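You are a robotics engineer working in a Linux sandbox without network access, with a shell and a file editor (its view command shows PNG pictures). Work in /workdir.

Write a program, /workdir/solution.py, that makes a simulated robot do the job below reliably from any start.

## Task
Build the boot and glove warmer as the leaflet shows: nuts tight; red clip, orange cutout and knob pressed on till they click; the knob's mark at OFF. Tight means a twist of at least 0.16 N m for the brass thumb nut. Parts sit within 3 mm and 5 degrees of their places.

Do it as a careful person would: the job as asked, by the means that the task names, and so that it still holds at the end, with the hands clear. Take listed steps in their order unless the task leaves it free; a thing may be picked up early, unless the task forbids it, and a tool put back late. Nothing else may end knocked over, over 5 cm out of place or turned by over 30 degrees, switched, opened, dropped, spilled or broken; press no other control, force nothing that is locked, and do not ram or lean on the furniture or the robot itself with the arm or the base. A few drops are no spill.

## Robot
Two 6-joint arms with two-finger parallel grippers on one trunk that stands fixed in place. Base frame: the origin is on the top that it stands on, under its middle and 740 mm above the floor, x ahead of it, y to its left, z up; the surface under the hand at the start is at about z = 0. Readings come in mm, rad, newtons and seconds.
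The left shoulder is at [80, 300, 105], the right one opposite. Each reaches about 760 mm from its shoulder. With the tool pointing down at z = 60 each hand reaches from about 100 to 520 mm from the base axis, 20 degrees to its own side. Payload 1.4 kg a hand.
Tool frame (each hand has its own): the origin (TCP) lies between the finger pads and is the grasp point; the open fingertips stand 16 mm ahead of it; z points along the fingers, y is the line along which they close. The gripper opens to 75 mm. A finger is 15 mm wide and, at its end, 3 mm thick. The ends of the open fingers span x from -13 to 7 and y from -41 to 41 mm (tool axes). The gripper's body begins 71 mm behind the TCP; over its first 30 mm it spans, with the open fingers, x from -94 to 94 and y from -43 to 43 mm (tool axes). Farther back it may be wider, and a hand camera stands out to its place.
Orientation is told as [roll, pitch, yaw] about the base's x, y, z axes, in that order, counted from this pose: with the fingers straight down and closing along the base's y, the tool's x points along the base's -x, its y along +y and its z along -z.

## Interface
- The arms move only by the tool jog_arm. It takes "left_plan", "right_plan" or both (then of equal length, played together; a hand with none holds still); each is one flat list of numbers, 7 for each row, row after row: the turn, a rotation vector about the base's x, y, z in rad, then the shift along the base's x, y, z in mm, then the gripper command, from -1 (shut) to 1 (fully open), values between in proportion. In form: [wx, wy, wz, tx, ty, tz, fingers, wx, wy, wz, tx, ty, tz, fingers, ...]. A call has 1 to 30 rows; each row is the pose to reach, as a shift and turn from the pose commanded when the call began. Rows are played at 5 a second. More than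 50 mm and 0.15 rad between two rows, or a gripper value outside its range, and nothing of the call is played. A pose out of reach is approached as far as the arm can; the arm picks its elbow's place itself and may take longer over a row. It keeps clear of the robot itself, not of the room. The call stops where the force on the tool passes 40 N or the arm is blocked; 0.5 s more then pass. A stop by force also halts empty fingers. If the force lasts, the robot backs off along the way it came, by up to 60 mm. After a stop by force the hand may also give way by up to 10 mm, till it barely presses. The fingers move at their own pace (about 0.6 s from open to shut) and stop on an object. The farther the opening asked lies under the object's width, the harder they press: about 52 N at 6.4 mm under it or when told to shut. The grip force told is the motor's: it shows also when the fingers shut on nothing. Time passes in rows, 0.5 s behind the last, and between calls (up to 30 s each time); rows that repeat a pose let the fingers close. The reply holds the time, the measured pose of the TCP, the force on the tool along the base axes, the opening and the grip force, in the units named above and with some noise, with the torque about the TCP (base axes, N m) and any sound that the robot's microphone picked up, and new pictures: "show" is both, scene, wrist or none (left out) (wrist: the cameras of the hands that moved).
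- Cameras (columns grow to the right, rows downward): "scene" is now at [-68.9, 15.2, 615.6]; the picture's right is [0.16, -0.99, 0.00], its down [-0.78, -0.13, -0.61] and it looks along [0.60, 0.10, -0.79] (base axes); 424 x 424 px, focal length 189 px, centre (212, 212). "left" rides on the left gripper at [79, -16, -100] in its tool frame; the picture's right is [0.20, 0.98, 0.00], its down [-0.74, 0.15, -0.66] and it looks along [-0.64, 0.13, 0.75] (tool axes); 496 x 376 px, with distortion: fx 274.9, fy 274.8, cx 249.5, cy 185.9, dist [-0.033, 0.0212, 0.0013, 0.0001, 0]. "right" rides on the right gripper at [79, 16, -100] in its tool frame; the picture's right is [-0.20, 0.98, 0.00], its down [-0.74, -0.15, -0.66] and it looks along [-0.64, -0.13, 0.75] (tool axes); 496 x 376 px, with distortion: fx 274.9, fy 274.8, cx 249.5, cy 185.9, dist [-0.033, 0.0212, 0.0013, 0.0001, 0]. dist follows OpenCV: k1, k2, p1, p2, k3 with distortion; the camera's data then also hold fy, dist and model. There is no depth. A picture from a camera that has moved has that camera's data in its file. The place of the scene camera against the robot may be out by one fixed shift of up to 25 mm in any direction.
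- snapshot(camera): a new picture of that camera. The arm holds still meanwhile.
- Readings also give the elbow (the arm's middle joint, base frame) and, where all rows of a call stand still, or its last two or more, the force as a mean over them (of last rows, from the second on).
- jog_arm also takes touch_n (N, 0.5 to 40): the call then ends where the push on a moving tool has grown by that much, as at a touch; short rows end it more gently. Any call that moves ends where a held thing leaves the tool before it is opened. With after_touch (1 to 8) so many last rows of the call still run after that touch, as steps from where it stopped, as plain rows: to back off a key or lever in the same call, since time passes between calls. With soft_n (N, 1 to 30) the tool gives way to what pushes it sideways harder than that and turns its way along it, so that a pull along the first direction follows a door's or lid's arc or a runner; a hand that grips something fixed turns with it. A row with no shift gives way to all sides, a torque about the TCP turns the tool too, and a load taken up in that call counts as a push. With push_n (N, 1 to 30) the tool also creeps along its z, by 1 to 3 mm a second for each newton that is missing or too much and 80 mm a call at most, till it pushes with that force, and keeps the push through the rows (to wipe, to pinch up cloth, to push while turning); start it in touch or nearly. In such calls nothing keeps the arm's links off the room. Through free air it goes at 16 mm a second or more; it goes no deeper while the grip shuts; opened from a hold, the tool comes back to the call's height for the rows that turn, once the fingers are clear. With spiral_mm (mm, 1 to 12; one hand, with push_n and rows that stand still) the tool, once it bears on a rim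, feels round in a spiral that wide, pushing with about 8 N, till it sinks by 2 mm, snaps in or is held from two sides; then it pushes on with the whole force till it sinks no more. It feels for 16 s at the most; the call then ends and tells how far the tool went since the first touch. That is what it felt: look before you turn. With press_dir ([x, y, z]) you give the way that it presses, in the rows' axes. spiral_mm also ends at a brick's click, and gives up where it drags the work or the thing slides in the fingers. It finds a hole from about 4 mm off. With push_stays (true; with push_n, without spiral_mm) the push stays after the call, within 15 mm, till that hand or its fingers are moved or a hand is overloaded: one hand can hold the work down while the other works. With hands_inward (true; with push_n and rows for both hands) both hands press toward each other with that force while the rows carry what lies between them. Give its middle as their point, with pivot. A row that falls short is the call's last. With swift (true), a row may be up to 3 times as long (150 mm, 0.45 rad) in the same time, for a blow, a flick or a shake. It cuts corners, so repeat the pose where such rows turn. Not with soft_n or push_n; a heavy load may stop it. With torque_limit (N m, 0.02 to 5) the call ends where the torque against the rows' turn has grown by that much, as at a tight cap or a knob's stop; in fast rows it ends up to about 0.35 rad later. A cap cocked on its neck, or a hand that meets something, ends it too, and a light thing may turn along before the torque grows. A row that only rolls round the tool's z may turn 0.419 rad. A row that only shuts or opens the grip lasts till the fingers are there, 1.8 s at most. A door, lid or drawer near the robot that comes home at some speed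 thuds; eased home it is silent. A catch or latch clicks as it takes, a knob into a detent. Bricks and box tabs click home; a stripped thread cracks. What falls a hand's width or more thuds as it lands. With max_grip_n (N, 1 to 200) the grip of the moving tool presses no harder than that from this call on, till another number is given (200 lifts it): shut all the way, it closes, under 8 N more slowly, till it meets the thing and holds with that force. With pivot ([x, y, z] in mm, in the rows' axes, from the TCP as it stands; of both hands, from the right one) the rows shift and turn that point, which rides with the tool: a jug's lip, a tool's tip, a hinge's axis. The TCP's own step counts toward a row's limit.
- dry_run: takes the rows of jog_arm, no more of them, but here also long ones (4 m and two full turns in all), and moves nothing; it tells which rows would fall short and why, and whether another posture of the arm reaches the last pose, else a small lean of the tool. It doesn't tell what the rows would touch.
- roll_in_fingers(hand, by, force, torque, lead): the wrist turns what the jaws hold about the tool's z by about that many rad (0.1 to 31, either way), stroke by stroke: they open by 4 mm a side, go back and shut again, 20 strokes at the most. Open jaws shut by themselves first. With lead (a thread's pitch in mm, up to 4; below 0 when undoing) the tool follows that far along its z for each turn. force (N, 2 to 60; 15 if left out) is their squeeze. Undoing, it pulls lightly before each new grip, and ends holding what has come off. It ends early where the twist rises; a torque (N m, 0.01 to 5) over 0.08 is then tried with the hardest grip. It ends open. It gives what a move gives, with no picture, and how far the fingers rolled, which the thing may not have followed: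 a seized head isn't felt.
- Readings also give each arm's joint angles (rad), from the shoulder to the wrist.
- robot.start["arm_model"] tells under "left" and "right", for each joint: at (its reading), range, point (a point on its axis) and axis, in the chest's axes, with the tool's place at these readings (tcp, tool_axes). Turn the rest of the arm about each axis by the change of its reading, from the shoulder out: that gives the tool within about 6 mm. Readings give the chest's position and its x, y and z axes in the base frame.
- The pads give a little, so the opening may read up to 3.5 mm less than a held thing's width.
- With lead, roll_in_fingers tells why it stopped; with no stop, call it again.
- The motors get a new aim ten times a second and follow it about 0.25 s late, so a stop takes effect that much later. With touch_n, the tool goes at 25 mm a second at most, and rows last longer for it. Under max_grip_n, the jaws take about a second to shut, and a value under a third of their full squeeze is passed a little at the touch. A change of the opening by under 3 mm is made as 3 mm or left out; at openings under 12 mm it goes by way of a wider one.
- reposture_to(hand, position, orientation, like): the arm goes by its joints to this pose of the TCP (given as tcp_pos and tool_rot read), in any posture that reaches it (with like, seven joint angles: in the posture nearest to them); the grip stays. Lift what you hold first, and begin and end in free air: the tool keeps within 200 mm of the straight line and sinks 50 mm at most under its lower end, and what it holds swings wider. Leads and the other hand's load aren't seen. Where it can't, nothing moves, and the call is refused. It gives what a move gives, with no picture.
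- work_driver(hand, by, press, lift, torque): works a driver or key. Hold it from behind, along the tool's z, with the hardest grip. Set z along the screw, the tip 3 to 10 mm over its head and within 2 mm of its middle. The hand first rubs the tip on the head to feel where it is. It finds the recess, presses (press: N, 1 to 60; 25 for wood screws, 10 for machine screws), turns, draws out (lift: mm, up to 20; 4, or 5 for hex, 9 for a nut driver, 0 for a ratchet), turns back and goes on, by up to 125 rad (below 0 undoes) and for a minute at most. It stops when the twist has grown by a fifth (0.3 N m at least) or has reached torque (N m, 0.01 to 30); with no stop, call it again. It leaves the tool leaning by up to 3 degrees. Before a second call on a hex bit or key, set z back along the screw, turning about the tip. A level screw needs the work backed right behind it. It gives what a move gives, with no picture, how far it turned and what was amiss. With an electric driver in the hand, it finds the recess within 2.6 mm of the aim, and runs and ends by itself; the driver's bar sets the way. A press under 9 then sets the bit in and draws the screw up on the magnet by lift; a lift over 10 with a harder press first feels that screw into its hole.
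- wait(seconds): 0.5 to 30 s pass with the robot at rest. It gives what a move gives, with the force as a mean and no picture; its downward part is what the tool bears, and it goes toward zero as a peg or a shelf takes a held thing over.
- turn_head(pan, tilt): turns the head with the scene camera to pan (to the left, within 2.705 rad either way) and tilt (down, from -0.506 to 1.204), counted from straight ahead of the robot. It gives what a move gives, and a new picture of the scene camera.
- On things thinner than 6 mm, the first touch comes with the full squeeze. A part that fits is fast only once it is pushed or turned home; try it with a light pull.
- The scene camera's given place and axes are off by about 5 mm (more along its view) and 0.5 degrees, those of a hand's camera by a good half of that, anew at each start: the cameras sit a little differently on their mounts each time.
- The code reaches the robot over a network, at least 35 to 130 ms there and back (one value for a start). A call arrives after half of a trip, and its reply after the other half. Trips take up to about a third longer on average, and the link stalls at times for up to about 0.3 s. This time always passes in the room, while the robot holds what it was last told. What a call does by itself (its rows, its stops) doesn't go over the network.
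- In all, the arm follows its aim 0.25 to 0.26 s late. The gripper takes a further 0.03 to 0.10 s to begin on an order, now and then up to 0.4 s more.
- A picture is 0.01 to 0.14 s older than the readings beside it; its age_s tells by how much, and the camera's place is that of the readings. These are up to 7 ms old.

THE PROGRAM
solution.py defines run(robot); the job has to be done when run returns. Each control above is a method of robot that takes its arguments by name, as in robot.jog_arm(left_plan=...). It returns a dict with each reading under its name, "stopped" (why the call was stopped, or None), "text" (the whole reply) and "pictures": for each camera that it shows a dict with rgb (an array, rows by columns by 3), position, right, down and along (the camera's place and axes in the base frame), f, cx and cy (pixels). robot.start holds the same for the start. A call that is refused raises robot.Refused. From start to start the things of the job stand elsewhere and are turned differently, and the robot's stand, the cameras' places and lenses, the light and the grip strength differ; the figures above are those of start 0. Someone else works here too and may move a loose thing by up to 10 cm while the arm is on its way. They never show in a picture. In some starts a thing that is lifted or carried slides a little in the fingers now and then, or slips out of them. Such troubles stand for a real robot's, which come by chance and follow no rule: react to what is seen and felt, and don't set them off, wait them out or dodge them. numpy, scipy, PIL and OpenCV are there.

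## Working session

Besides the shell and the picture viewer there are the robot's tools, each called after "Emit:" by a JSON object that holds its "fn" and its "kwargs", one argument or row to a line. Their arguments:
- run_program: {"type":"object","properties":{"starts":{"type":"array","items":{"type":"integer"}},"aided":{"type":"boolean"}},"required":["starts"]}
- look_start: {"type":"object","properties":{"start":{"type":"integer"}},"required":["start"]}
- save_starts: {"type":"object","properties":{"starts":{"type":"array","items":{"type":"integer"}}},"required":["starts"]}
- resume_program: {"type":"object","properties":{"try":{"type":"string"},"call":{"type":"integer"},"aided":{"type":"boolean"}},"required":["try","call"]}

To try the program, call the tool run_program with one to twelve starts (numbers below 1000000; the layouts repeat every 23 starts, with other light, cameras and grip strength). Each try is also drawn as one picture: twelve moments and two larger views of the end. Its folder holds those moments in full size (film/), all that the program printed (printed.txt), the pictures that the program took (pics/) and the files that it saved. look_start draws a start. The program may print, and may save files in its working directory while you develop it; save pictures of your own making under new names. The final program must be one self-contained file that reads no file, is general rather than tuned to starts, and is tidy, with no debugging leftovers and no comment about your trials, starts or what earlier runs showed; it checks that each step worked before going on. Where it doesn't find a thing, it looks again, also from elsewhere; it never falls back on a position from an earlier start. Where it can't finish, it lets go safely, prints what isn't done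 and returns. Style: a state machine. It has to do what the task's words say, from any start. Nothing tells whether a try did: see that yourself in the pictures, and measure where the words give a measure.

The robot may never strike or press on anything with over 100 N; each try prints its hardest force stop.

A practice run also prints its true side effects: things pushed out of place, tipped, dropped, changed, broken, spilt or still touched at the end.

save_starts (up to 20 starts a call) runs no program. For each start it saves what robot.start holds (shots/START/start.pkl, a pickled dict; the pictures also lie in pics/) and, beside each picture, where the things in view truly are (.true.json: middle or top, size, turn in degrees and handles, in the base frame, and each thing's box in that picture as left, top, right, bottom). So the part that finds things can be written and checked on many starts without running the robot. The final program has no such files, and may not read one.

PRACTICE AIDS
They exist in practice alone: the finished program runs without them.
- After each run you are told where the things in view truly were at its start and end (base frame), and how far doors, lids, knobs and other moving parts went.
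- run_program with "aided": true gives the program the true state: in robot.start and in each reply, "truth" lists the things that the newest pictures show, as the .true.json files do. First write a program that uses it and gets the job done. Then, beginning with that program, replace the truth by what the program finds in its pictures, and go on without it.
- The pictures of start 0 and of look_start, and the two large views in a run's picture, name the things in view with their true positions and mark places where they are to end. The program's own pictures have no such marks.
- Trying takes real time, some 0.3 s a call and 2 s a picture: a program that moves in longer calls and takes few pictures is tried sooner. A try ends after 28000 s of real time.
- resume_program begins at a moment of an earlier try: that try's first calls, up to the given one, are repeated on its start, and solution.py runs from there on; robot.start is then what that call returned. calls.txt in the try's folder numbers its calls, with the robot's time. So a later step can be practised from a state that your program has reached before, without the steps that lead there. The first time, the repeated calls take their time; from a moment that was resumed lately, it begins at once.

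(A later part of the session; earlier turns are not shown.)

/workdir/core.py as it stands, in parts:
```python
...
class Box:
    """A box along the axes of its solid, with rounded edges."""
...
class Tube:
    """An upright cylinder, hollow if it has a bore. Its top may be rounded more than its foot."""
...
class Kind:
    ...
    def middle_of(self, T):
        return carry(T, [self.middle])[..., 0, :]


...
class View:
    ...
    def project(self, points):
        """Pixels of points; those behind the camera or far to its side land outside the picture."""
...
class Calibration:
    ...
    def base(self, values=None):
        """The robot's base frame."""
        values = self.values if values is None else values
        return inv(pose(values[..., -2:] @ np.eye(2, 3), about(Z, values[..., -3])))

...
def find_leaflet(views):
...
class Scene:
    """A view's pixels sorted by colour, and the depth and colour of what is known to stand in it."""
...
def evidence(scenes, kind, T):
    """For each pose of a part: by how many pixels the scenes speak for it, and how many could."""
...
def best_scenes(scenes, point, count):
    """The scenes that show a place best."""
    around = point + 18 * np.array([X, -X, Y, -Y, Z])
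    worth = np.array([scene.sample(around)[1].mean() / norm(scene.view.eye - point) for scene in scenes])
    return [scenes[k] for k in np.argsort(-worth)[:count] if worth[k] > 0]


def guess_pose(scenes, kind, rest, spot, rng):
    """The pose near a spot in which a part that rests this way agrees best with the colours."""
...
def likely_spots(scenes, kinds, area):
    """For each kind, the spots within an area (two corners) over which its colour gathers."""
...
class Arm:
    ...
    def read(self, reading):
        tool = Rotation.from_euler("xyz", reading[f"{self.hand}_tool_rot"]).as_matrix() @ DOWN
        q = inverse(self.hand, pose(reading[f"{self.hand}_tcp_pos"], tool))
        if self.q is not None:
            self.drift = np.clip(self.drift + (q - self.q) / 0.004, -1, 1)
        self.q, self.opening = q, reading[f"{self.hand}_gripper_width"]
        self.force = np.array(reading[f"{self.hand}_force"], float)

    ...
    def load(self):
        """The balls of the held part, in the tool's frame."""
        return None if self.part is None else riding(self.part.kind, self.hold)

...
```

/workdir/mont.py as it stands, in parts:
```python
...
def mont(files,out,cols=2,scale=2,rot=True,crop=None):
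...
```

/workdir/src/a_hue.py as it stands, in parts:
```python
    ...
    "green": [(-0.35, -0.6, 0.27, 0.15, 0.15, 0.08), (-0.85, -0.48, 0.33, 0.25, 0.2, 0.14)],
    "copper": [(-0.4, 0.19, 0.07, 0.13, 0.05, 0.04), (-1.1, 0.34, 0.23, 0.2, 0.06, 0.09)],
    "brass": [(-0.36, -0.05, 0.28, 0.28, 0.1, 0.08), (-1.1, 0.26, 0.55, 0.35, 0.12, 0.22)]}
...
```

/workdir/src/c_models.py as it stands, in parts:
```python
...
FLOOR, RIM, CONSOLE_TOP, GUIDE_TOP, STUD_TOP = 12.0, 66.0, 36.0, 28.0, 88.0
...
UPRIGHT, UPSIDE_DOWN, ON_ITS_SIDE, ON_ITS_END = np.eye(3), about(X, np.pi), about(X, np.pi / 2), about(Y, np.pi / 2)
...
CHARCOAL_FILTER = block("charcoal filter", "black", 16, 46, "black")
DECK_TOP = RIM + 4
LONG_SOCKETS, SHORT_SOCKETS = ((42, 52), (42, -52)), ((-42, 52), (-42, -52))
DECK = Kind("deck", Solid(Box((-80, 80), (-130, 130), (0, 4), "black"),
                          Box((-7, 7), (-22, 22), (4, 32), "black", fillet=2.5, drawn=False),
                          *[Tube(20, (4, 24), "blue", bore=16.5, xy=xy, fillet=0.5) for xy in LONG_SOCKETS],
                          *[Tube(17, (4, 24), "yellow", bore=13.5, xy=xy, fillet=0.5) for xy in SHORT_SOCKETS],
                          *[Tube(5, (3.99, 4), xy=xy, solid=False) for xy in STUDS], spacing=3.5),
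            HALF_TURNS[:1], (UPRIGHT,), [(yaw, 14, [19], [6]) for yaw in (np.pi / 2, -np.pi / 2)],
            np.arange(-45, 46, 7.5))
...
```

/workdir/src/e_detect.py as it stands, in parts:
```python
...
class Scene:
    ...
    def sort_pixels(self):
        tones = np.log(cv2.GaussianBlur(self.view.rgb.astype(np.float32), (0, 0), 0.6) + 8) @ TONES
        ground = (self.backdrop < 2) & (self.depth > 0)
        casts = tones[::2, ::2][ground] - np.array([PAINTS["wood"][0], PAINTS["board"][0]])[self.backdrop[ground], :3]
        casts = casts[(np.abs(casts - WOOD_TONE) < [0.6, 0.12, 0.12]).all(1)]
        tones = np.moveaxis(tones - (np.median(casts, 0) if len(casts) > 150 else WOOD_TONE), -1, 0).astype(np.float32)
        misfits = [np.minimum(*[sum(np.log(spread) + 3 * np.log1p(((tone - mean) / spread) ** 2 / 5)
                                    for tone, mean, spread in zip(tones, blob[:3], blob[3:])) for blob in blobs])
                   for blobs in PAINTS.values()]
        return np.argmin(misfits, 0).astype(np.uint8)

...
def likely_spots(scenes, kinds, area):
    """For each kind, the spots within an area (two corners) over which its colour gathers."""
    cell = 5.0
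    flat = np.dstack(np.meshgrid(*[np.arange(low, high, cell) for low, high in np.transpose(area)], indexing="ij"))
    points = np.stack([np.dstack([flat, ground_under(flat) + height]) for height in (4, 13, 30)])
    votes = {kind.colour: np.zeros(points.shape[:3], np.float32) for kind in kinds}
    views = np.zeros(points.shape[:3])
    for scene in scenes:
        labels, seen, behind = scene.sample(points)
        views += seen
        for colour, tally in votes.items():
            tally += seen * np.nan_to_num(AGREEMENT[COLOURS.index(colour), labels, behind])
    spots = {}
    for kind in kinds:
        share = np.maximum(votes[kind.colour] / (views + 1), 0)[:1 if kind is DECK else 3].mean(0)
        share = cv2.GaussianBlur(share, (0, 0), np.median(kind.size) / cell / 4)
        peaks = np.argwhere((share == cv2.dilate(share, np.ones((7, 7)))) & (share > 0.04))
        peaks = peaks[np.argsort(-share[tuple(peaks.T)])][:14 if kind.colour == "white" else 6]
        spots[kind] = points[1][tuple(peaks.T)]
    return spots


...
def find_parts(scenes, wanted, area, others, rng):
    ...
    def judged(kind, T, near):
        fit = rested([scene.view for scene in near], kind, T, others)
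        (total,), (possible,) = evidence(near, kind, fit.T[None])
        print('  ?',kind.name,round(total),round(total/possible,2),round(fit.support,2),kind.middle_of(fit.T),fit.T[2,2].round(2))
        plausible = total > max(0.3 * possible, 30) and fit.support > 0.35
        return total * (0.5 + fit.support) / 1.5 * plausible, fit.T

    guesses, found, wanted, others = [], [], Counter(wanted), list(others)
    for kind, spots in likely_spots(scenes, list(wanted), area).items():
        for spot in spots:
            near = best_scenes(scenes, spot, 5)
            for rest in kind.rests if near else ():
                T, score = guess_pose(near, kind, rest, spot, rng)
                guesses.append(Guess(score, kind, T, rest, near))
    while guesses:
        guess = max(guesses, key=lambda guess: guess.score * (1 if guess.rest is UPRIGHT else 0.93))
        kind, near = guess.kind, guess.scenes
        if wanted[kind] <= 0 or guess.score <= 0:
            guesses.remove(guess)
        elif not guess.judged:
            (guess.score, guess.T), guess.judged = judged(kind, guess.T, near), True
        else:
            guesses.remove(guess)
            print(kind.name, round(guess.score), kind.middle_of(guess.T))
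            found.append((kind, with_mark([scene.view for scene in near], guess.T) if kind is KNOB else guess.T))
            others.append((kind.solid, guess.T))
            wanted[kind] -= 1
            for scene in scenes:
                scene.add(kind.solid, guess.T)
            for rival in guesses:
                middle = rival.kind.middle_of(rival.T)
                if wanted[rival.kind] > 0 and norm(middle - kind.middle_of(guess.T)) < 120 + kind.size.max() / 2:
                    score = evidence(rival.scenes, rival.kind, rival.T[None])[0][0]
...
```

```bash
cd /workdir && cat src/f_bench.py src/h_rig.py
```

```text
# ---------------------------------------------------------------- the arms and the room they have

STIFFNESS = np.array([80, 80, 80, 10, 10, 10]) * 1000.0


class Arm:
    """An arm's readings, what it was last told, and its geometry in the case's frame."""

    def __init__(self, hand, reading):
        self.hand, self.cal, self.q = hand, None, None
        self.drift, self.bias = np.zeros(6), np.zeros(6)
        self.read(reading)
        self.aim, self.adrift, self.asked = self.q, True, WIDEST
        self.part, self.hold = None, None
        picture = reading["pictures"][hand]
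        self.mount = inv(forward(hand, self.q)) @ camera_of(picture)
        self.lens = View(picture, HERE, tool=inv(self.mount), opening=WIDEST)

    def read(self, reading):
        tool = Rotation.from_euler("xyz", reading[f"{self.hand}_tool_rot"]).as_matrix() @ DOWN
        q = inverse(self.hand, pose(reading[f"{self.hand}_tcp_pos"], tool))
        if self.q is not None:
            self.drift = np.clip(self.drift + (q - self.q) / 0.004, -1, 1)
        self.q, self.opening = q, reading[f"{self.hand}_gripper_width"]
        self.force = np.array(reading[f"{self.hand}_force"], float)

    @property
    def tool(self):
        return self.cal.tool(self.hand, self.q, self.drift)

    @property
    def load(self):
        """The balls of the held part, in the tool's frame."""
        return None if self.part is None else riding(self.part.kind, self.hold)

    def tool_at(self, q):
        return self.cal.tool(self.hand, q)

    def joints(self, tool):
        """The readings at which the tool truly has these poses."""
        q = inverse(self.hand, inv(self.cal.footing(self.hand)) @ tool)
        return q - self.cal.bend(self.hand, q)

    def balls(self, q, opening, load=None):
        centres, radii = arm_balls(self.hand, q + self.cal.bend(self.hand, q), opening, load)
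        return carry(self.cal.footing(self.hand), centres), radii

    def giving(self, q, force, point):
        """What to add to the joints' aim so that a point on the tool pushes with this force."""
        back = inv(self.cal.footing(self.hand))
        rates = jacobian(self.hand, q + self.cal.bend(self.hand, q), carry(back, [point])[0])
        return (axes(back) @ force) @ rates[3:] / STIFFNESS


def riding(kind, hold):
    """A part's balls in the frame in which it has the pose hold."""
    return np.c_[carry(hold, kind.solid.balls[:, :3]), kind.solid.balls[:, 3]]


def leeway(q):
    """How far joint angles are from the nearest end of a joint's range."""
    return np.minimum(q - JOINT_MIN, JOINT_MAX - q).min(-1)


def clearance(centres, radii, things, cap=30.0):
    """For each set of balls, its least distance from the table and the (solid, pose) pairs, up to cap."""
    least = np.minimum((centres[..., 2] - radii).min(-1), cap)
    lo, hi = (centres - radii[:, None]).min(1) - cap, (centres + radii[:, None]).max(1) + cap
    for solid, T in things:
        corners = carry(T, solid.corners)
        near = np.flatnonzero((lo < corners.max(0)).all(1) & (hi > corners.min(0)).all(1) & (least > 0))
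        if len(near):
            local = carry(inv(T), centres[near])
            reach = radii + least[near, None]
            sets, balls = np.nonzero(np.maximum(solid.lo - local, local - solid.hi).max(-1) < reach)
            if len(sets):
                np.minimum.at(least, near[sets], solid.distance(local[sets, balls]) - radii[balls])
    return least


@dataclass(eq=False)
class Part:
    kind: Kind
    T: np.ndarray
    step: Step = None

    @property
    def middle(self):
        return self.kind.middle_of(self.T)


UNSEEN = Solid(Box(*TABLE.T, (0, 160)))
ROOM = Solid(Box((TABLE[1, 0] + 10, 900), (-1200, 1200), (0, 900)), Box((-900, 900), (720, 1200), (0, 900)),
             Box((-900, 900), (-760, -1200), (0, 900)))


class Bench:
    """What stands on the table, as far as it is known."""

    def __init__(self, cal, arms):
        self.cal, self.arms = cal, arms
        self.parts, self.leaflet, self.surveyed = [], LEAFLET_PLACE, False

    def standing(self, without=()):
        """The fixtures and the parts that no hand holds, as (solid, pose) pairs."""
        held = [arm.part for arm in self.arms]
        return [(CASE, HERE), (BOARD, HERE), (PEGS, HERE), (LEAFLET, self.leaflet)] + [
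            (part.kind.solid, part.T) for part in self.parts if part not in without and part not in held]

    def obstacles(self, arm=None, without=()):
        """All that may be in a hand's way; for a given arm also the other arm."""
        things = self.standing(without) + [(TRUNK, self.cal.base()), (ROOM, HERE)]
        for other in self.arms if arm else ():
            if other is not arm:
                things.append((Solid(Balls(*other.balls(other.q, other.opening))), HERE))
        return things + ([] if self.surveyed else [(UNSEEN, HERE)])


# ---------------------------------------------------------------- routes through free air

JOINT_REACH = np.array([350, 380, 380, 230, 180, 110])


class Router:
    """Finds short ways in joint space that keep an arm, and what it holds, clear of things."""
    MARGIN = 16.0

    def __init__(self, arm, things, rng):
        self.arm, self.things, self.rng = arm, things, rng

    def room(self, q):
        return clearance(*self.arm.balls(q, self.arm.opening, self.arm.load), self.things, self.MARGIN + 2)

    def route(self, start, goal):
        """The waypoints after start, or None. Near a tight start or goal the margin is eased."""
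        ends = np.array([start, goal])
        tight = np.minimum(self.room(ends) - 0.5, self.MARGIN)

        def free(q):
            away = norm((q[:, None] - ends) * JOINT_REACH)
            return self.room(q) >= np.minimum((tight + 0.15 * np.maximum(away - 15, 0)).min(1), self.MARGIN)

        def linked(a, b):
            count = int(norm((b - a) * JOINT_REACH) / 12) + 2
            q = np.linspace(a, b, count)
            return free(q[count // 4::max(1, count // 4)]).all() and free(q).all()

        if linked(start, goal):
            return [goal]
        for count, spread in ((70, 0.6), (160, 1.0), (300, 1.6)):
            shares = np.clip(self.rng.uniform(-0.4, 1.4, (4 * count, 1)), 0, 1)
            noise = self.rng.normal(0, [0.2, 0.4, 0.4, 0.4, 0.2, 0.3], (4 * count, 6)) - [0, 0.2, 0.1, 0.1, 0, 0]
            nodes = start + shares * (goal - start) + noise * spread * self.rng.uniform(0.15, 1, shares.shape)
            nodes = nodes[leeway(nodes) > 0.02]
            nodes = np.vstack([ends, nodes[free(nodes)][:count]])
            lengths = norm((nodes[:, None] - nodes) * JOINT_REACH) + 30
            known = set()
            for _ in range(4 * count):
                before = dijkstra(lengths, indices=1, return_predecessors=True)[1]
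                if before[0] < 0:
                    break
                path = [0]
                while path[-1] != 1:
                    path.append(before[path[-1]])
                for a, b in zip(path, path[1:]):
                    if (a, b) not in known and not linked(nodes[a], nodes[b]):
                        lengths[a, b] = lengths[b, a] = 0
                        break
                    known.add((a, b))
                else:
                    return list(nodes[path[1:]])
        return None


# ---------------------------------------------------------------- driving the robot

class Setback(Exception):
    """Something didn't go as planned; the state machine looks again and decides anew."""


SHAKE = np.array([0.7, 1, -1, 1, 1, 1])


class Rig:
    """The robot's calls, in joint angles and in the case's frame."""

    def __init__(self, robot):
        self.robot, self.rng = robot, np.random.default_rng(0)
        self.arms = [Arm(hand, robot.start) for hand in HANDS]
        self.cal = self.bench = None
        self.heard = ""

    def anchor(self, case):
        """Sets up the case's frame from its rough pose in the base frame."""
        self.cal = Calibration({arm.hand: arm.mount for arm in self.arms}, case)
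        self.bench = Bench(self.cal, self.arms)
        for arm in self.arms:
            arm.cal = self.cal

    def take(self, reply):
        for arm in self.arms:
            arm.read(reply)
        self.heard += reply["text"]
        return reply

    def jog(self, arm, rows, **options):
        """Plays rows of joint angles."""
        rows = np.clip(rows, JOINT_MIN - 0.03, JOINT_MAX + 0.03)
        for first in range(0, len(rows), 22):
            batch = rows[first:first + 22]
            steps = gap(forward(arm.hand, arm.aim), forward(arm.hand, batch))
            plan = np.c_[steps, np.full(len(batch), 2 * arm.asked / WIDEST - 1)]
            reply = self.take(self.robot.jog_arm(**{f"{arm.hand}_plan": plan.ravel().tolist()}, **options))
            arm.aim = batch[-1]
            if reply["stopped"] or "out of reach" in reply["text"]:
                arm.aim, arm.adrift = arm.q, True
                raise Setback(f"the {arm.hand} arm was stopped: {reply['stopped'] or 'out of reach'}")

    def resync(self, arm):
        """Makes the commanded pose known again, which a stop or a call of the robot's own leaves in doubt."""
        tool = forward(arm.hand, arm.aim)
        turned = Rotation.from_matrix(axes(tool) @ DOWN).as_euler("xyz")
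        self.take(self.robot.reposture_to(hand=arm.hand, position=at(tool).tolist(), orientation=turned.tolist()))
        arm.adrift = False

    @staticmethod
    def paced(arm, path, pace):
        """Rows along a finely sampled path that start and end gently, about pace mm apart at the fastest."""
        steps = gap(forward(arm.hand, path[:-1]), forward(arm.hand, path[1:]))
        way = np.r_[0, np.cumsum(np.maximum(norm(steps[:, 3:]) / pace, norm(steps[:, :3]) / min(0.13, pace / 250)))]
        count = int(np.ceil(way[-1] + min(1.0, way[-1])))
        speeds = np.minimum(1, 0.5 + np.minimum(np.arange(count), np.arange(count)[::-1]))
        marks = way[-1] * np.cumsum(speeds) / max(speeds.sum(), 1e-9)
        return np.array([np.interp(marks, way, column) for column in path.T]).T if count else path[-1:]

    def travel(self, arm, goal, pace=42.0):
        """Goes through free air to these joint angles."""
        if arm.adrift:
            self.resync(arm)
        route = Router(arm, self.bench.obstacles(arm), self.rng).route(arm.aim, goal)
        if route is None:
            raise Setback(f"no free way for the {arm.hand} arm")
        legs = zip([arm.aim] + route, route)
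        self.jog(arm, np.vstack([self.paced(arm, np.linspace(a, b, 30), pace) for a, b in legs] + [goal]))

    def look(self, arm, learn=True):
        """Takes a picture with a hand's camera and learns from the fixtures in it. Gives the view, truly placed."""
        picture = self.robot.snapshot(camera=arm.hand)["pictures"][arm.hand]
        tool = arm.tool
        view = View(picture, tool @ self.cal.mount(arm.hand), arm.hand, arm.q, arm.drift, tool, arm.opening)
        others = [(part.kind.solid, tool @ arm.hold if part is arm.part else part.T) for part in self.bench.parts]
        view.sighting = fit = self.cal.sight(view, [CASE, BOARD], others)
        if learn and fit.support > 0.5 and fit.count > (200 if self.cal.slack(view) > 4 else 40):
            self.cal.learn(view, fit)
            view.camera = fit.T if fit.count > 400 else self.cal.camera(arm.hand, arm.q, arm.drift)
        return view


# ---------------------------------------------------------------- choosing where to look from

def viewpoints(arm, things, rng, count=5000, lowest=90):
    """Random joint angles at which the empty hand is well clear of things and its camera looks down."""
    q = rng.uniform([-1.7, -0.9, 0.6, -0.6, -0.7, -1.95], [1.7, 1.0, 2.4, 1.48, 0.7, 1.95], (4 * count, 6))
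    tool = forward(arm.hand, q)
    q = q[(tool[:, 2, 3] > lowest) & (tool[:, 2, 3] < 380) & (tool[:, 2, 2] < -0.45)][:count]
    ahead = at(forward(arm.hand, q)) - base_of(arm.hand)
    return q[(ahead[:, 0] > 20) & (norm(ahead[:, :2]) > 130)]


def sight_quality(arm, q, points, blockers=()):
    """How well each point shows from each set of joint angles, from 0 to 1."""
    cameras = arm.cal.camera(arm.hand, q)
    local = carry(inv(cameras), points)
    pixels = arm.lens.project(local)
    spots = np.clip(pixels, 0, arm.lens.size - 1).astype(int) // 2
    seen = arm.lens.framed(pixels, 12) & arm.lens.open_to_view[spots[..., 1], spots[..., 0]]
    sight = at(cameras)[:, None] - points + 1e-7
    for solid, T in blockers:
        rays, starts = sight[seen] @ axes(T), np.broadcast_to(carry(inv(T), points), sight.shape)[seen]
        seen[seen] = ~np.any([piece.entry(starts, rays, 1.0) < 1 for piece in solid.bulk], 0)
    distance = norm(sight)
    return seen * np.clip((750 - distance) / 400, 0, 1) * np.clip(sight[..., 2] / distance / 0.35 - 1, 0, 1)
```

```bash
cd /workdir && cat src/k_job.py solution.py harness.py build.py data.py d3.py all3.sh
```

```text
# ---------------------------------------------------------------- the job

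CELLS = np.array(list(itertools.product(range(-280, 341, 40), range(-560, 561, 40), [15.0])))
CASE_MARKS = np.array(list(itertools.product((-110, -40, 70), (-110, -40, 40, 110), [40.0])))


class Job:
    def __init__(self, robot):
        self.rig, self.views = Rig(robot), []

    def rise(self, arm):
        """Lifts a hand from its start, high above all that may stand on the table."""
        start = forward(arm.hand, arm.aim)
        outward = unit((at(start) - base_of(arm.hand)) * [1, 1, 0])
        first = np.r_[np.cross(outward, Z) * rad(20), 85 * Z - 10 * outward]
        second = np.r_[np.cross(outward, Z) * rad(30), (235 - at(start)[2]) * Z - 70 * outward]
        path = nudged(start, np.vstack([np.linspace(0 * first, first, 12), np.linspace(first, second, 12)]))
        self.rig.resync(arm)
        self.rig.jog(arm, self.rig.paced(arm, inverse(arm.hand, path), 30))

    def park(self, arm):
        self.rig.travel(arm, np.array([0.6 * SIDE[arm.hand], -0.6, 1.6, 1.4, 0, 0]))

    def peer(self, arm, points, wants, blockers=()):
        """Takes the view that shows most of what is wanted. Gives the view and how well it shows each point."""
        rig = self.rig
        things = rig.bench.obstacles(arm)
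        q = viewpoints(arm, things, rig.rng, 1500)
        wanted = wants > 0
        worth = sight_quality(arm, q, points[wanted], blockers) @ wants[wanted]
        worth *= 1 - np.minimum(norm((q - arm.aim) * JOINT_REACH) / 3000, 0.5)
        for own in rig.cal.sightings[-8:] if not rig.bench.surveyed else ():
            if own[0] == arm.hand:
                worth *= np.clip(norm(q - own[1]) / 1.2, 0.3, 1)
        best = np.argsort(-worth)[:250]
        best = best[clearance(*arm.balls(q[best], WIDEST), things) > 22]
        if not len(best) or worth[best[0]] < 0.5:
            return None, 0.0
        rig.travel(arm, q[best[0]])
        view = rig.look(arm)
        self.views.append(view)
        return view, sight_quality(arm, q[best[:1]], points, blockers)[0]

    def survey(self):
        rig = self.rig
        blockers = [(BULK, HERE), (LEAFLET, rig.bench.leaflet)]
        wants = np.where(clearance(CELLS[:, None], np.zeros(1), blockers + [(TRUNK, rig.cal.base())]) > 1, 1.0, 0)
        wants *= np.where(np.abs(CELLS[:, 0] - 60) < 240, 1, 0.5)
        for arm in rig.arms:
            distance = np.array([norm(CELLS[:, :2] - at(rig.cal.footing(a.hand) @ pose(base_of(a.hand)))[:2])
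                                 for a in (arm, *rig.arms)])
            own = distance[0] < distance.min(0) + 120
            for _ in range(4):
                view, _ = self.peer(arm, CASE_MARKS, np.ones(len(CASE_MARKS)))
                if view:
                    wants *= 0.5 ** sight_quality(arm, view.q[None], CELLS, blockers)[0]
            for _ in range(12):
                view, shown = self.peer(arm, CELLS, wants * own, blockers)
                gain = (wants * own * shown).sum()
                wants *= 0.3 ** shown
                print(arm.hand, round(gain, 1), round((wants * own).sum(), 1))
                if gain < 3:
                    break
            self.park(arm)
import sys,os
sys.path.insert(0,'/workdir')
from core import *
from harness import *
def run(robot):
    sys.stdout=open('log.txt','w',buffering=1)
    robot=Tap(robot);job=Job(robot);rig=job.rig;t=time.time()
    try:
        p=robot.start['pictures']['scene'];rig.anchor(find_case(View(p,camera_of(p))))
        for arm in rig.arms: job.rise(arm)
        print(robot.log[0][2]['text'])
        for arm in rig.arms: job.park(arm)
        job.survey()
    finally:
        for v in job.views: print(v.hand,round(v.sighting.support,2),v.sighting.count,v.eye)
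        print(rig.cal.values[-3:],time.time()-t,sum(l[3] for l in robot.log))
        for k in(0,30): print((rig.cal.values[k:k+30]*np.r_[[1000]*21,1,1,1,[1000]*3,1,1,1]).reshape(5,6).round(1).tolist())
        pickle.dump(dict(views=[slim(v) for v in job.views],cal=rig.cal.values,mounts=rig.cal.mounts,truth=robot.truth),open('survey.pkl','wb'))
"""Development only: records the calls and the views of a try."""
import pickle,time,numpy as np
np.set_printoptions(precision=2,suppress=True,linewidth=190)
class Tap:
    def __init__(s,robot): s._r=robot;s.start=robot.start;s.Refused=robot.Refused;s.log=[];s.truth={};s.note(robot.start)
    def note(s,r):
        for t in r.get('truth') or []:
            old=s.truth.setdefault(t['name'],[])
            old[:]=[o for o in old if np.linalg.norm(np.subtract(o['centre'],t['centre']))>12]+[t]
    def __getattr__(s,n):
        def f(**k):
            t=time.time();r=getattr(s._r,n)(**k);s.note(r);s.log.append((n,k,r,time.time()-t));return r
        return f
def slim(v): return dict(rgb=v.rgb,f=v.focal[0],fy=v.focal[1],cx=v.centre[0],cy=v.centre[1],dist=v.lens,camera=v.camera,hand=v.hand,q=v.q,drift=v.drift,tool=v.tool,opening=v.opening,support=v.sighting.support,count=v.sighting.count)
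import glob,sys
src=''.join(open(f).read() for f in sorted(glob.glob('/workdir/src/*.py')))
open('/workdir/core.py','w').write(src)
if len(sys.argv)>1 and sys.argv[1]=='final': open('/workdir/solution.py','w').write(src)
"""dev: survey datasets"""
import glob,pickle,numpy as np
import core
from core import *
np.set_printoptions(precision=2,suppress=True,linewidth=190)
NAMES={'white fan wheel':'FAN','copper heater block':'HEATER','green dust filter':'DUST_FILTER','black charcoal filter':'CHARCOAL_FILTER','black warmer deck':'DECK','long air pipe':'LONG_PIPE','short air pipe':'SHORT_PIPE','blue boot nozzle':'BLUE_NOZZLE','yellow glove nozzle':'YELLOW_NOZZLE','red fan clip':'CLIP','orange thermal cutout':'CUTOUT','brass thumb nut':'NUT','white timer knob':'KNOB'}
def unslim(d):
    v=View(d,d['camera'],d['hand'],d['q'],d['drift'],d['tool'],d['opening']);v.support=d['support'];v.count=d['count'];return v
def path(s): return sorted(glob.glob(f'/workdir/runs/*_start{s}/survey.pkl'))[-1]
def load(s):
    d=pickle.load(open(path(s),'rb'))
    views=[unslim(v) for v in d['views']]
    cal=Calibration(d['mounts'],np.eye(4));cal.values=d['cal']
    for v in views:
        if not(v.support>.5 and v.count>400): v.camera=cal.camera(v.hand,v.q,v.drift)
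    t=d['truth']
    if 'brown parts board' in t: o=np.r_[t['brown parts board'][0]['centre'][:2],0]
    elif 'grey warmer case' in t: o=np.r_[np.add(t['grey warmer case'][0]['centre'][:2],[25,0]),0]
    else: o=np.r_[np.round((d['cal'][-2:]-[45,5])/50)*50+[45,5],0]
    truth=[(getattr(core,NAMES[n]),np.array(e['centre'])-o,e) for n,es in t.items() if n in NAMES for e in es]
    return views,cal,truth,o
def draw(view,items,scale=1):
    im=cv2.resize(view.rgb[...,::-1].copy(),None,fx=scale,fy=scale,interpolation=cv2.INTER_CUBIC)
    for solid,T in items:
        px=view.edge_samples(solid,T)[1]
        for x,y in (px+.5)*scale-.5: cv2.circle(im,(int(round(x)),int(round(y))),0 if scale<2 else 1,(0,255,0),-1)
    return im
import os;os.environ['OPENBLAS_NUM_THREADS']='1'
from data import *
import time,sys,io,contextlib
cv2.setNumThreads(1)
def report(s,verbose):
    V,cal,t,o=load(s)
    t0=time.time()
    things=[(CASE,HERE),(BOARD,HERE),(PEGS,HERE),(LEAFLET,find_leaflet(V)),(TRUNK,cal.base())]
    S=[Scene(v,things) for v in V]
    with contextlib.redirect_stdout(sys.stdout if verbose else io.StringIO()):
        F=find_parts(S,KIT,TABLE,things,np.random.default_rng(0))
    dt=time.time()-t0;out=[];used=set();errs=[]
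    for k,c,e in t:
        c_=[(norm(k.middle_of(T)-c),i) for i,(kk,T) in enumerate(F) if kk is k]
        if not c_ or min(c_)[0]>15: out.append(f'MISS {k.name} {c}');continue
        d,i=min(c_);used.add(i);T=F[i][1];tilt=np.degrees(np.arccos(np.clip(T[2,2],-1,1)))
        dt_=abs(tilt-e['tilt']) if len(k.alike) not in(4,48) else min(abs(tilt-e['tilt']),abs(180-tilt-e['tilt']))
        dy=0
        if k is DECK or k is KNOB or (not k.round and e['tilt']<30):
            per=360 if k in(DECK,KNOB) else 180
            ax=axes(T)@X;dy=(np.degrees(heading(ax))-e['yaw']-90+per/2)%per-per/2
        errs.append(d)
        if d>2.5 or dt_>5 or abs(dy)>(20 if k is KNOB else 4): out.append(f'{k.name} d{d:.1f} tilt {tilt:.0f}/{e["tilt"]} dyaw {dy:.0f}')
    out+=[f'EXTRA {k.name} {k.middle_of(T).round()}' for i,(k,T) in enumerate(F) if i not in used]
    print(s,f'{dt:.0f}s med {np.median(errs):.1f}','; '.join(out),flush=True)
    pickle.dump([(k.name,T) for k,T in F],open(f'/tmp/found{s}.pkl','wb'))
for s in sys.argv[1:]: report(int(s),len(sys.argv)==2)
(python3 d3.py 0 1 2 3 4 5 6 7 8 9 10 > /tmp/a.txt 2>&1 &  python3 d3.py 11 12 13 14 15 16 17 18 19 20 21 22 > /tmp/b.txt 2>&1; wait); cat /tmp/a.txt /tmp/b.txt
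```

```bash
cd /workdir && ls start0/pics runs v | head -120; cat start0/pics/000_scene.true.json 2>/dev/null | head -c 6000
```

```text
runs:
002_start1
004_start0
005_start5
006_start0
007_start0
008_start0
009_start0
009_start2
010_start1
010_start10
010_start11
010_start12
010_start13
010_start3
010_start4
010_start5
010_start6
010_start7
010_start8
010_start9
011_start14
011_start15
011_start16
011_start17
011_start18
011_start19
011_start20
011_start21
011_start22

start0/pics:
000_left.json
000_left.png
000_right.json
000_right.png
000_scene.json
000_scene.png

v:
m.png
m1.png
s0.png
sc0.png
sc1.png
```

View /workdir/start0/pics/000_scene.png

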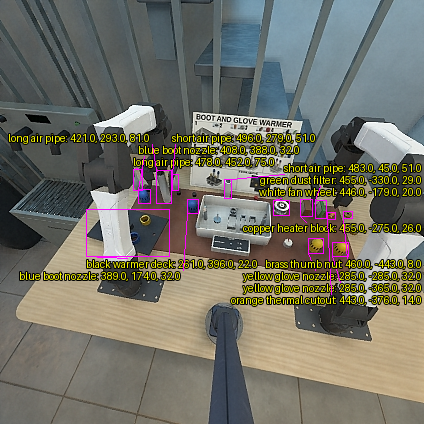

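```bash
cd /workdir && python3 - <<'E'
import re
def sub(f,a,b,n=1):
    s=open(f).read(); assert a in s,(f,a); open(f,'w').write(s.replace(a,b) if n==0 else s.replace(a,b,n))
f='src/c_models.py'
sub(f,'DECK_TOP = RIM + 4','DECK_TOP = RIM + 6')
sub(f,'Box((-80, 80), (-130, 130), (0, 4), "black")','Box((-80, 80), (-130, 130), (0, 6), "black")')
sub(f,'(-22, 22), (4, 32)','(-22, 22), (6, 32)')
sub(f,'Tube(20, (4, 24)','Tube(20, (6, 26)');sub(f,'Tube(17, (4, 24)','Tube(17, (6, 26)')
sub(f,'Tube(5, (3.99, 4)','Tube(4.7, (5.99, 6)')
sub(f,'[(yaw, 14, [19], [6])','[(yaw, 14, [21], [6])')
f='src/a_hue.py'
sub(f,'(-1.1, 0.34, 0.23, 0.2, 0.06, 0.09)],','(-1.1, 0.34, 0.23, 0.2, 0.06, 0.09),\n               (-0.3, 0.13, -0.04, 0.1, 0.025, 0.03)],')
f='src/e_detect.py'
sub(f,'''        misfits = [np.minimum(*[sum(np.log(spread) + 3 * np.log1p(((tone - mean) / spread) ** 2 / 5)
                                    for tone, mean, spread in zip(tones, blob[:3], blob[3:])) for blob in blobs])
''','''        misfits = [np.min([sum(np.log(spread) + 3 * np.log1p(((tone - mean) / spread) ** 2 / 5)
                               for tone, mean, spread in zip(tones, blob[:3], blob[3:])) for blob in blobs], 0)
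''')
sub(f,'''        plausible = total > max(0.3 * possible, 30) and fit.support > 0.35
        return total * (0.5 + fit.support) / 1.5 * plausible, fit.T''','''        plausible = total > max((0.3 if fit.support < 0.65 else 0.05) * possible, 30) and fit.support > 0.35
        return total * (0.3 + fit.support) / 1.3 * plausible, fit.T''')
sub(f,'guess.score * (1 if guess.rest is UPRIGHT else 0.93)','guess.score * (0.93 if guess.rest is UPSIDE_DOWN else 1)')
E
python3 build.py && sh all3.sh
```

```text
0 25s med 0.4 EXTRA knob [ -60. -200.   15.]
1 27s med 0.6 long pipe d4.5 tilt 90/90 dyaw 0
2 22s med 0.5 
3 25s med 0.5 
4 26s med 0.5 long pipe d3.0 tilt 91/90 dyaw 0
5 28s med 1.0 heater d4.1 tilt 0/0 dyaw 1; dust filter d3.2 tilt 2/0 dyaw -1; charcoal filter d3.6 tilt 0/0 dyaw 1; yellow nozzle d3.5 tilt 0/0 dyaw 0; yellow nozzle d4.3 tilt 0/0 dyaw 0; thumb nut d3.9 tilt 13/0 dyaw 0; thumb nut d3.4 tilt 0/0 dyaw 0; knob d3.2 tilt 0/0 dyaw 1
6 26s med 0.7 
7 24s med 0.6 
8 23s med 0.4 
9 23s med 0.3 orange cutout d3.0 tilt 90/90 dyaw 0
10 24s med 0.6 MISS charcoal filter [ 103. -421.   29.]; orange cutout d1.5 tilt 83/90 dyaw 0
11 23s med 0.7 dust filter d3.9 tilt 90/90 dyaw 0; EXTRA knob [ -60. -201.   15.]
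12 24s med 0.8 dust filter d3.9 tilt 96/92 dyaw 0; orange cutout d2.7 tilt 90/104 dyaw 0; thumb nut d1.9 tilt 0/6 dyaw 0
13 22s med 0.5 long pipe d10.0 tilt 90/90 dyaw 0
14 24s med 0.5 
15 25s med 0.7 
16 24s med 0.4 short pipe d10.9 tilt 90/90 dyaw 0; thumb nut d2.6 tilt 0/0 dyaw 0
17 23s med 0.5 
18 26s med 0.4 
19 25s med 0.6 thumb nut d2.8 tilt 0/29 dyaw 0
20 23s med 0.7 
21 23s med 0.5 EXTRA knob [ -60. -200.   15.]
22 26s med 0.9 
```

```bash
cd /workdir && python3 d3.py 10 | tail -60; cat d4.py mont.py
```

```text
  ? deck 61499 0.79 0.77 [-70.23 290.29  22.  ] 1.0
deck 50852 [-70.23 290.29  22.  ]
  ? long pipe 5351 0.95 0.71 [256.56 380.81  15.92] 0.0
  ? fan wheel 4874 0.83 0.84 [ 100.46 -200.36   20.  ] 1.0
  ? long pipe 4656 0.98 0.77 [252.25 300.04  15.63] -0.0
  ? fan wheel 4707 0.85 0.86 [ 100.29 -200.37   20.  ] -1.0
  ? fan wheel 4050 0.66 0.38 [  92.19 -197.39   33.99] -0.0
fan wheel 4292 [ 100.46 -200.36   20.  ]
long pipe 4141 [256.56 380.81  15.92]
  ? long pipe 4643 0.97 0.77 [252.25 300.05  15.62] -0.0
  ? yellow nozzle 3900 0.94 0.73 [ -71.49 -388.96   31.99] 1.0
  ? blue nozzle 3955 0.96 0.84 [ 79.28 358.58  31.99] 1.0
  ? yellow nozzle 3846 0.93 0.67 [-140.99 -383.25   31.99] 1.0
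long pipe 3808 [252.25 300.05  15.62]
  ? blue nozzle 3945 0.96 0.84 [ 79.28 358.57  31.99] 1.0
  ? blue nozzle 3726 0.95 0.8 [ 55.17 230.05  31.99] 1.0
blue nozzle 3461 [ 79.28 358.57  31.99]
  ? blue nozzle 3732 0.95 0.8 [ 55.18 230.06  31.99] 1.0
blue nozzle 3159 [ 55.18 230.06  31.99]
yellow nozzle 3088 [ -71.49 -388.96   31.99]
  ? yellow nozzle 3840 0.93 0.68 [-141.03 -383.24   31.99] 1.0
  ? heater 2991 0.71 0.73 [ 131.23 -276.26   26.  ] 1.0
yellow nozzle 2888 [-141.03 -383.24   31.99]
  ? short pipe 2772 0.93 0.77 [122.09 448.55  45.  ] 1.0
  ? dust filter 2427 0.66 0.65 [  38.67 -354.35   29.83] 1.0
heater 2368 [ 131.23 -276.26   26.  ]
  ? dust filter 2424 0.66 0.65 [  38.68 -354.36   29.81] 1.0
short pipe 2287 [122.09 448.55  45.  ]
  ? knob 1934 0.88 0.7 [ -60.06 -200.57   15.5 ] 1.0
  ? dust filter 1709 0.46 0.45 [  35.69 -355.87   35.2 ] 0.09
  ? short pipe 1723 0.81 0.81 [138.97 -76.88  51.  ] 1.0
  ? thumb nut 1756 0.9 0.69 [ -16.96 -446.14    8.  ] 1.0
  ? knob 1643 0.77 0.41 [ -62.76 -199.19   19.78] 0.0
dust filter 1779 [  38.68 -354.36   29.81]
  ? knob 1839 0.84 0.7 [ -60.04 -200.56   15.5 ] -1.0
  ? thumb nut 1756 0.9 0.69 [ -16.95 -446.14    8.  ] 1.0
  ? thumb nut 1675 0.92 0.71 [  40.39 -449.72    8.  ] 1.0
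  ? thumb nut 1596 0.92 0.47 [ -19.23 -445.58   11.34] -0.98
knob 1485 [ -60.06 -200.57   15.5 ]
short pipe 1477 [138.97 -76.88  51.  ]
  ? thumb nut 1246 0.84 0.38 [ -16.45 -441.56   14.77] 0.0
  ? thumb nut 1425 0.78 0.45 [  41.65 -449.09   14.31] 0.36
  ? thumb nut 1347 0.83 0.47 [  41.59 -450.51    9.3 ] -0.99
thumb nut 1342 [ -16.95 -446.14    8.  ]
  ? thumb nut 1675 0.92 0.71 [  40.4  -449.72    8.  ] 1.0
  ? thumb nut 1436 0.78 0.46 [  41.64 -449.2    14.22] 0.37
thumb nut 1308 [  40.4  -449.72    8.  ]
  ? orange cutout 712 0.61 0.55 [  75.12 -288.07   15.21] 0.12
  ? red clip 495 0.95 0.64 [ 132.27 -143.19   11.99] 1.0
  ? red clip 462 0.92 0.52 [ 131.03 -142.07   13.98] -0.0
orange cutout 466 [  75.12 -288.07   15.21]
  ? red clip 451 0.87 0.5 [ 132.32 -143.13   12.01] -1.0
red clip 358 [ 132.27 -143.19   11.99]
10 24s med 0.6 MISS charcoal filter [ 103. -421.   29.]; orange cutout d1.5 tilt 83/90 dyaw 0
from data import *
from mont import mont
import sys
K={k.name:k for k in KIT}
def crops(s,p,n=4,half=45,sc=4):
    V,cal,t,o=load(s);F=[(K[k].solid,T) for k,T in pickle.load(open(f'/tmp/found{s}.pkl','rb'))]
    L=find_leaflet(V);print(s,at(L),heading(axes(L)@X))
    things=[(CASE,HERE),(BOARD,HERE),(PEGS,HERE),(LEAFLET,L),(TRUNK,cal.base())]
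    S=best_scenes([Scene(v,things) for v in V],np.array(p,float),n);out=[]
    for x in S:
        im=draw(x.view,F+[(SHEET,L@LEANING),(BOARD,HERE),(PEGS,HERE)],sc);c=(x.view.project(np.array(p,float))*sc).astype(int)+half*sc
        im=cv2.copyMakeBorder(im,*[half*sc]*4,0);out.append(im[c[1]-half*sc:c[1]+half*sc,c[0]-half*sc:c[0]+half*sc])
    return out+[out[0]*0]*(n-len(out))
if __name__=='__main__':
    mont(crops(10,(243,248,42))+crops(17,(213,-240,47))+crops(2,(-13,-424,26))+crops(9,(85,-448,8)),'v/m.png',4,1)
import sys,cv2,numpy as np,glob
def mont(files,out,cols=2,scale=2,rot=True,crop=None):
    ims=[]
    for f in files:
        im=cv2.imread(f) if isinstance(f,str) else f
        if crop: im=im[crop[1]:crop[3],crop[0]:crop[2]]
        if rot: im=im[::-1,::-1]
        im=cv2.resize(im,None,fx=scale,fy=scale,interpolation=cv2.INTER_CUBIC)
        if isinstance(f,str): cv2.putText(im,f.split('/')[-1][:-4],(3,14),0,.5,(0,255,255),1)
        ims.append(im)
    H=max(i.shape[0] for i in ims);W=max(i.shape[1] for i in ims)
    ims=[cv2.copyMakeBorder(i,0,H-i.shape[0],0,W-i.shape[1],0) for i in ims]
    while len(ims)%cols: ims.append(np.zeros_like(ims[0]))
    cv2.imwrite(out,np.vstack([np.hstack(ims[i:i+cols]) for i in range(0,len(ims),cols)]))
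if __name__=='__main__':
    run,cols,scale=sys.argv[1],int(sys.argv[2]),float(sys.argv[3])
    fs=[glob.glob(f'{run}/pics/{int(n):03d}_*.png')[0] for n in sys.argv[4:]]
    mont(fs,'v/m.png',cols,scale)
```

```bash
cd /workdir && cat > d5.py <<'E'
from d4 import *
s=10;p=np.array([103,-421,29.])
V,cal,t,o=load(s)
things=[(CASE,HERE),(BOARD,HERE),(PEGS,HERE),(LEAFLET,find_leaflet(V)),(TRUNK,cal.base())]
S=[Scene(v,things) for v in V]
print(likely_spots(S,[CHARCOAL_FILTER],TABLE))
near=best_scenes(S,p,5)
for rest in CHARCOAL_FILTER.rests:
    T,sc=guess_pose(near,CHARCOAL_FILTER,rest,p,np.random.default_rng(0));print(at(T),sc,evidence(near,CHARCOAL_FILTER,T[None]))
pal=np.array([(150,200,230),(60,70,110),(255,255,255),(0,0,0),(255,0,0),(0,255,255),(0,140,255),(0,0,255),(0,255,0),(80,110,200),(40,170,200)],np.uint8)
out=[];o2=[]
for x in near[:4]:
    c=x.view.project(p).astype(int)+45
    for im,o in((x.view.rgb[...,::-1],out),(pal[x.labels],o2)):
        o.append(cv2.copyMakeBorder(im.copy(),*[45]*4,0)[c[1]-45:c[1]+45,c[0]-45:c[0]+45])
mont(out+o2,'v/m.png',4,3)
E
python3 d5.py
```

```text
{<core.Kind object at 0x7fcf7d2f6c30>: array([[-70., 360.,  19.],
       [-75., 185.,  19.],
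       [-70., 305.,  19.],
       [-65., 270.,  19.],
       [-20., 300.,  19.],
       [-25., 190.,  19.]])}
[ 102.97 -423.22    7.7 ] 2661.258493012879 (array([2661.26]), array([4405.77]))
[ 118.87 -431.94   16.59] 1682.9964387262094 (array([1683.]), array([5824.06]))
[ 117.9  -400.13   35.75] 2420.2901118959417 (array([2420.29]), array([3878.57]))
```

View /workdir/v/m.png

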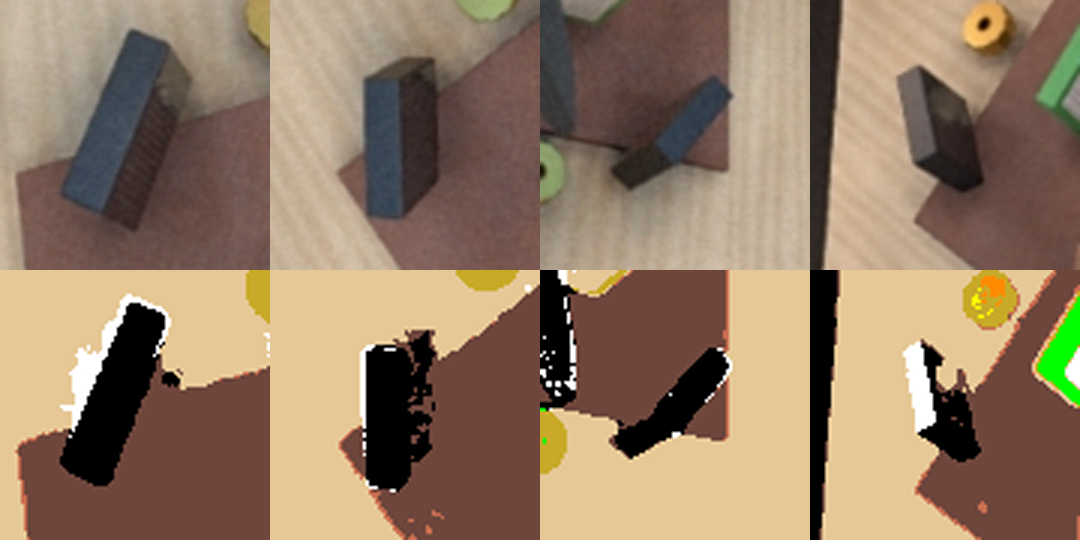

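```bash
cd /workdir && cat > ed.py <<'E'
def sub(f,a,b,n=1):
    f='/workdir/src/'+f if not f.startswith('/') else f
    s=open(f).read(); assert a in s,(f,a); open(f,'w').write(s.replace(a,b) if n==0 else s.replace(a,b,n))
E
python3 - <<'E'
from ed import sub
sub('e_detect.py','[:14 if kind.colour == "white" else 6]','[:14 if kind.colour in ("white", "black") else 6]')
sub('e_detect.py',"        print('  ?',kind.name,round(total),round(total/possible,2),round(fit.support,2),kind.middle_of(fit.T),fit.T[2,2].round(2))\n","")
sub('e_detect.py',"            print(kind.name, round(guess.score), kind.middle_of(guess.T))\n","")
sub('k_job.py',"                print(arm.hand, round(gain, 1), round((wants * own).sum(), 1))\n","")
E
python3 build.py; python3 d3.py 10 0; cat fake.py; cat runs/010_start1/calls.txt | head -8; ls runs/010_start1; cat runs/010_start1/log.txt | head -40
```

```text
10 25s med 0.6 orange cutout d1.5 tilt 83/90 dyaw 0
0 25s med 0.4 EXTRA knob [ -60. -200.   15.]
"""A kinematic stand-in for the robot, to catch plain errors offline."""
import pickle,numpy as np,sys
from core import *
class Fake:
    class Refused(Exception): pass
    def __init__(s,n):
        s.start=pickle.load(open(f'/workdir/shots/{n}/start.pkl','rb'));s.T={h:pose(s.start[h+'_tcp_pos'],Rotation.from_euler('xyz',s.start[h+'_tool_rot']).as_matrix()@DOWN) for h in HANDS};s.w={h:75. for h in HANDS};s.clock=0
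    def reply(s):
        r=dict(stopped=None,text='',clock=s.clock)
        for h in HANDS: r.update({h+'_tcp_pos':at(s.T[h]),h+'_tool_rot':Rotation.from_matrix(axes(s.T[h])@DOWN).as_euler('xyz'),h+'_gripper_width':s.w[h],h+'_force':[0,0,0]})
        return r
    def jog_arm(s,**k):
        for h in HANDS:
            if h+'_plan' in k:
                P=np.reshape(k[h+'_plan'],(-1,7));assert len(P)<=30;T=np.concatenate([s.T[h][None],nudged(s.T[h],P[:,:6])]);g=gap(T[:-1],T[1:])
                assert norm(g[:,:3]).max()<.15 and norm(g[:,3:]).max()<50,g
                s.T[h]=T[-1];s.w[h]=(P[-1,6]+1)*37.5;s.clock+=len(P)*.2+.6
        return s.reply()
    def reposture_to(s,hand,position,orientation): return s.reply()
    def snapshot(s,camera): p=dict(s.start['pictures'][camera]);p['rgb']=p['rgb']*0;return dict(pictures={camera:p})
if __name__=='__main__':
    import os,solution;os.chdir('/tmp');f=Fake(int(sys.argv[1]));solution.run(f);print(f.clock)
1 1.3 s reposture_to
2 3.2 s jog_arm
3 4.0 s reposture_to
4 6.0 s jog_arm
5 8.2 s jog_arm
6 10.4 s jog_arm
7 14.2 s jog_arm
8 14.3 s snapshot
calls.txt
film
film.png
pics
printed.txt
solution.py
survey.pklcat: runs/010_start1/log.txt: No such file or directory
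```

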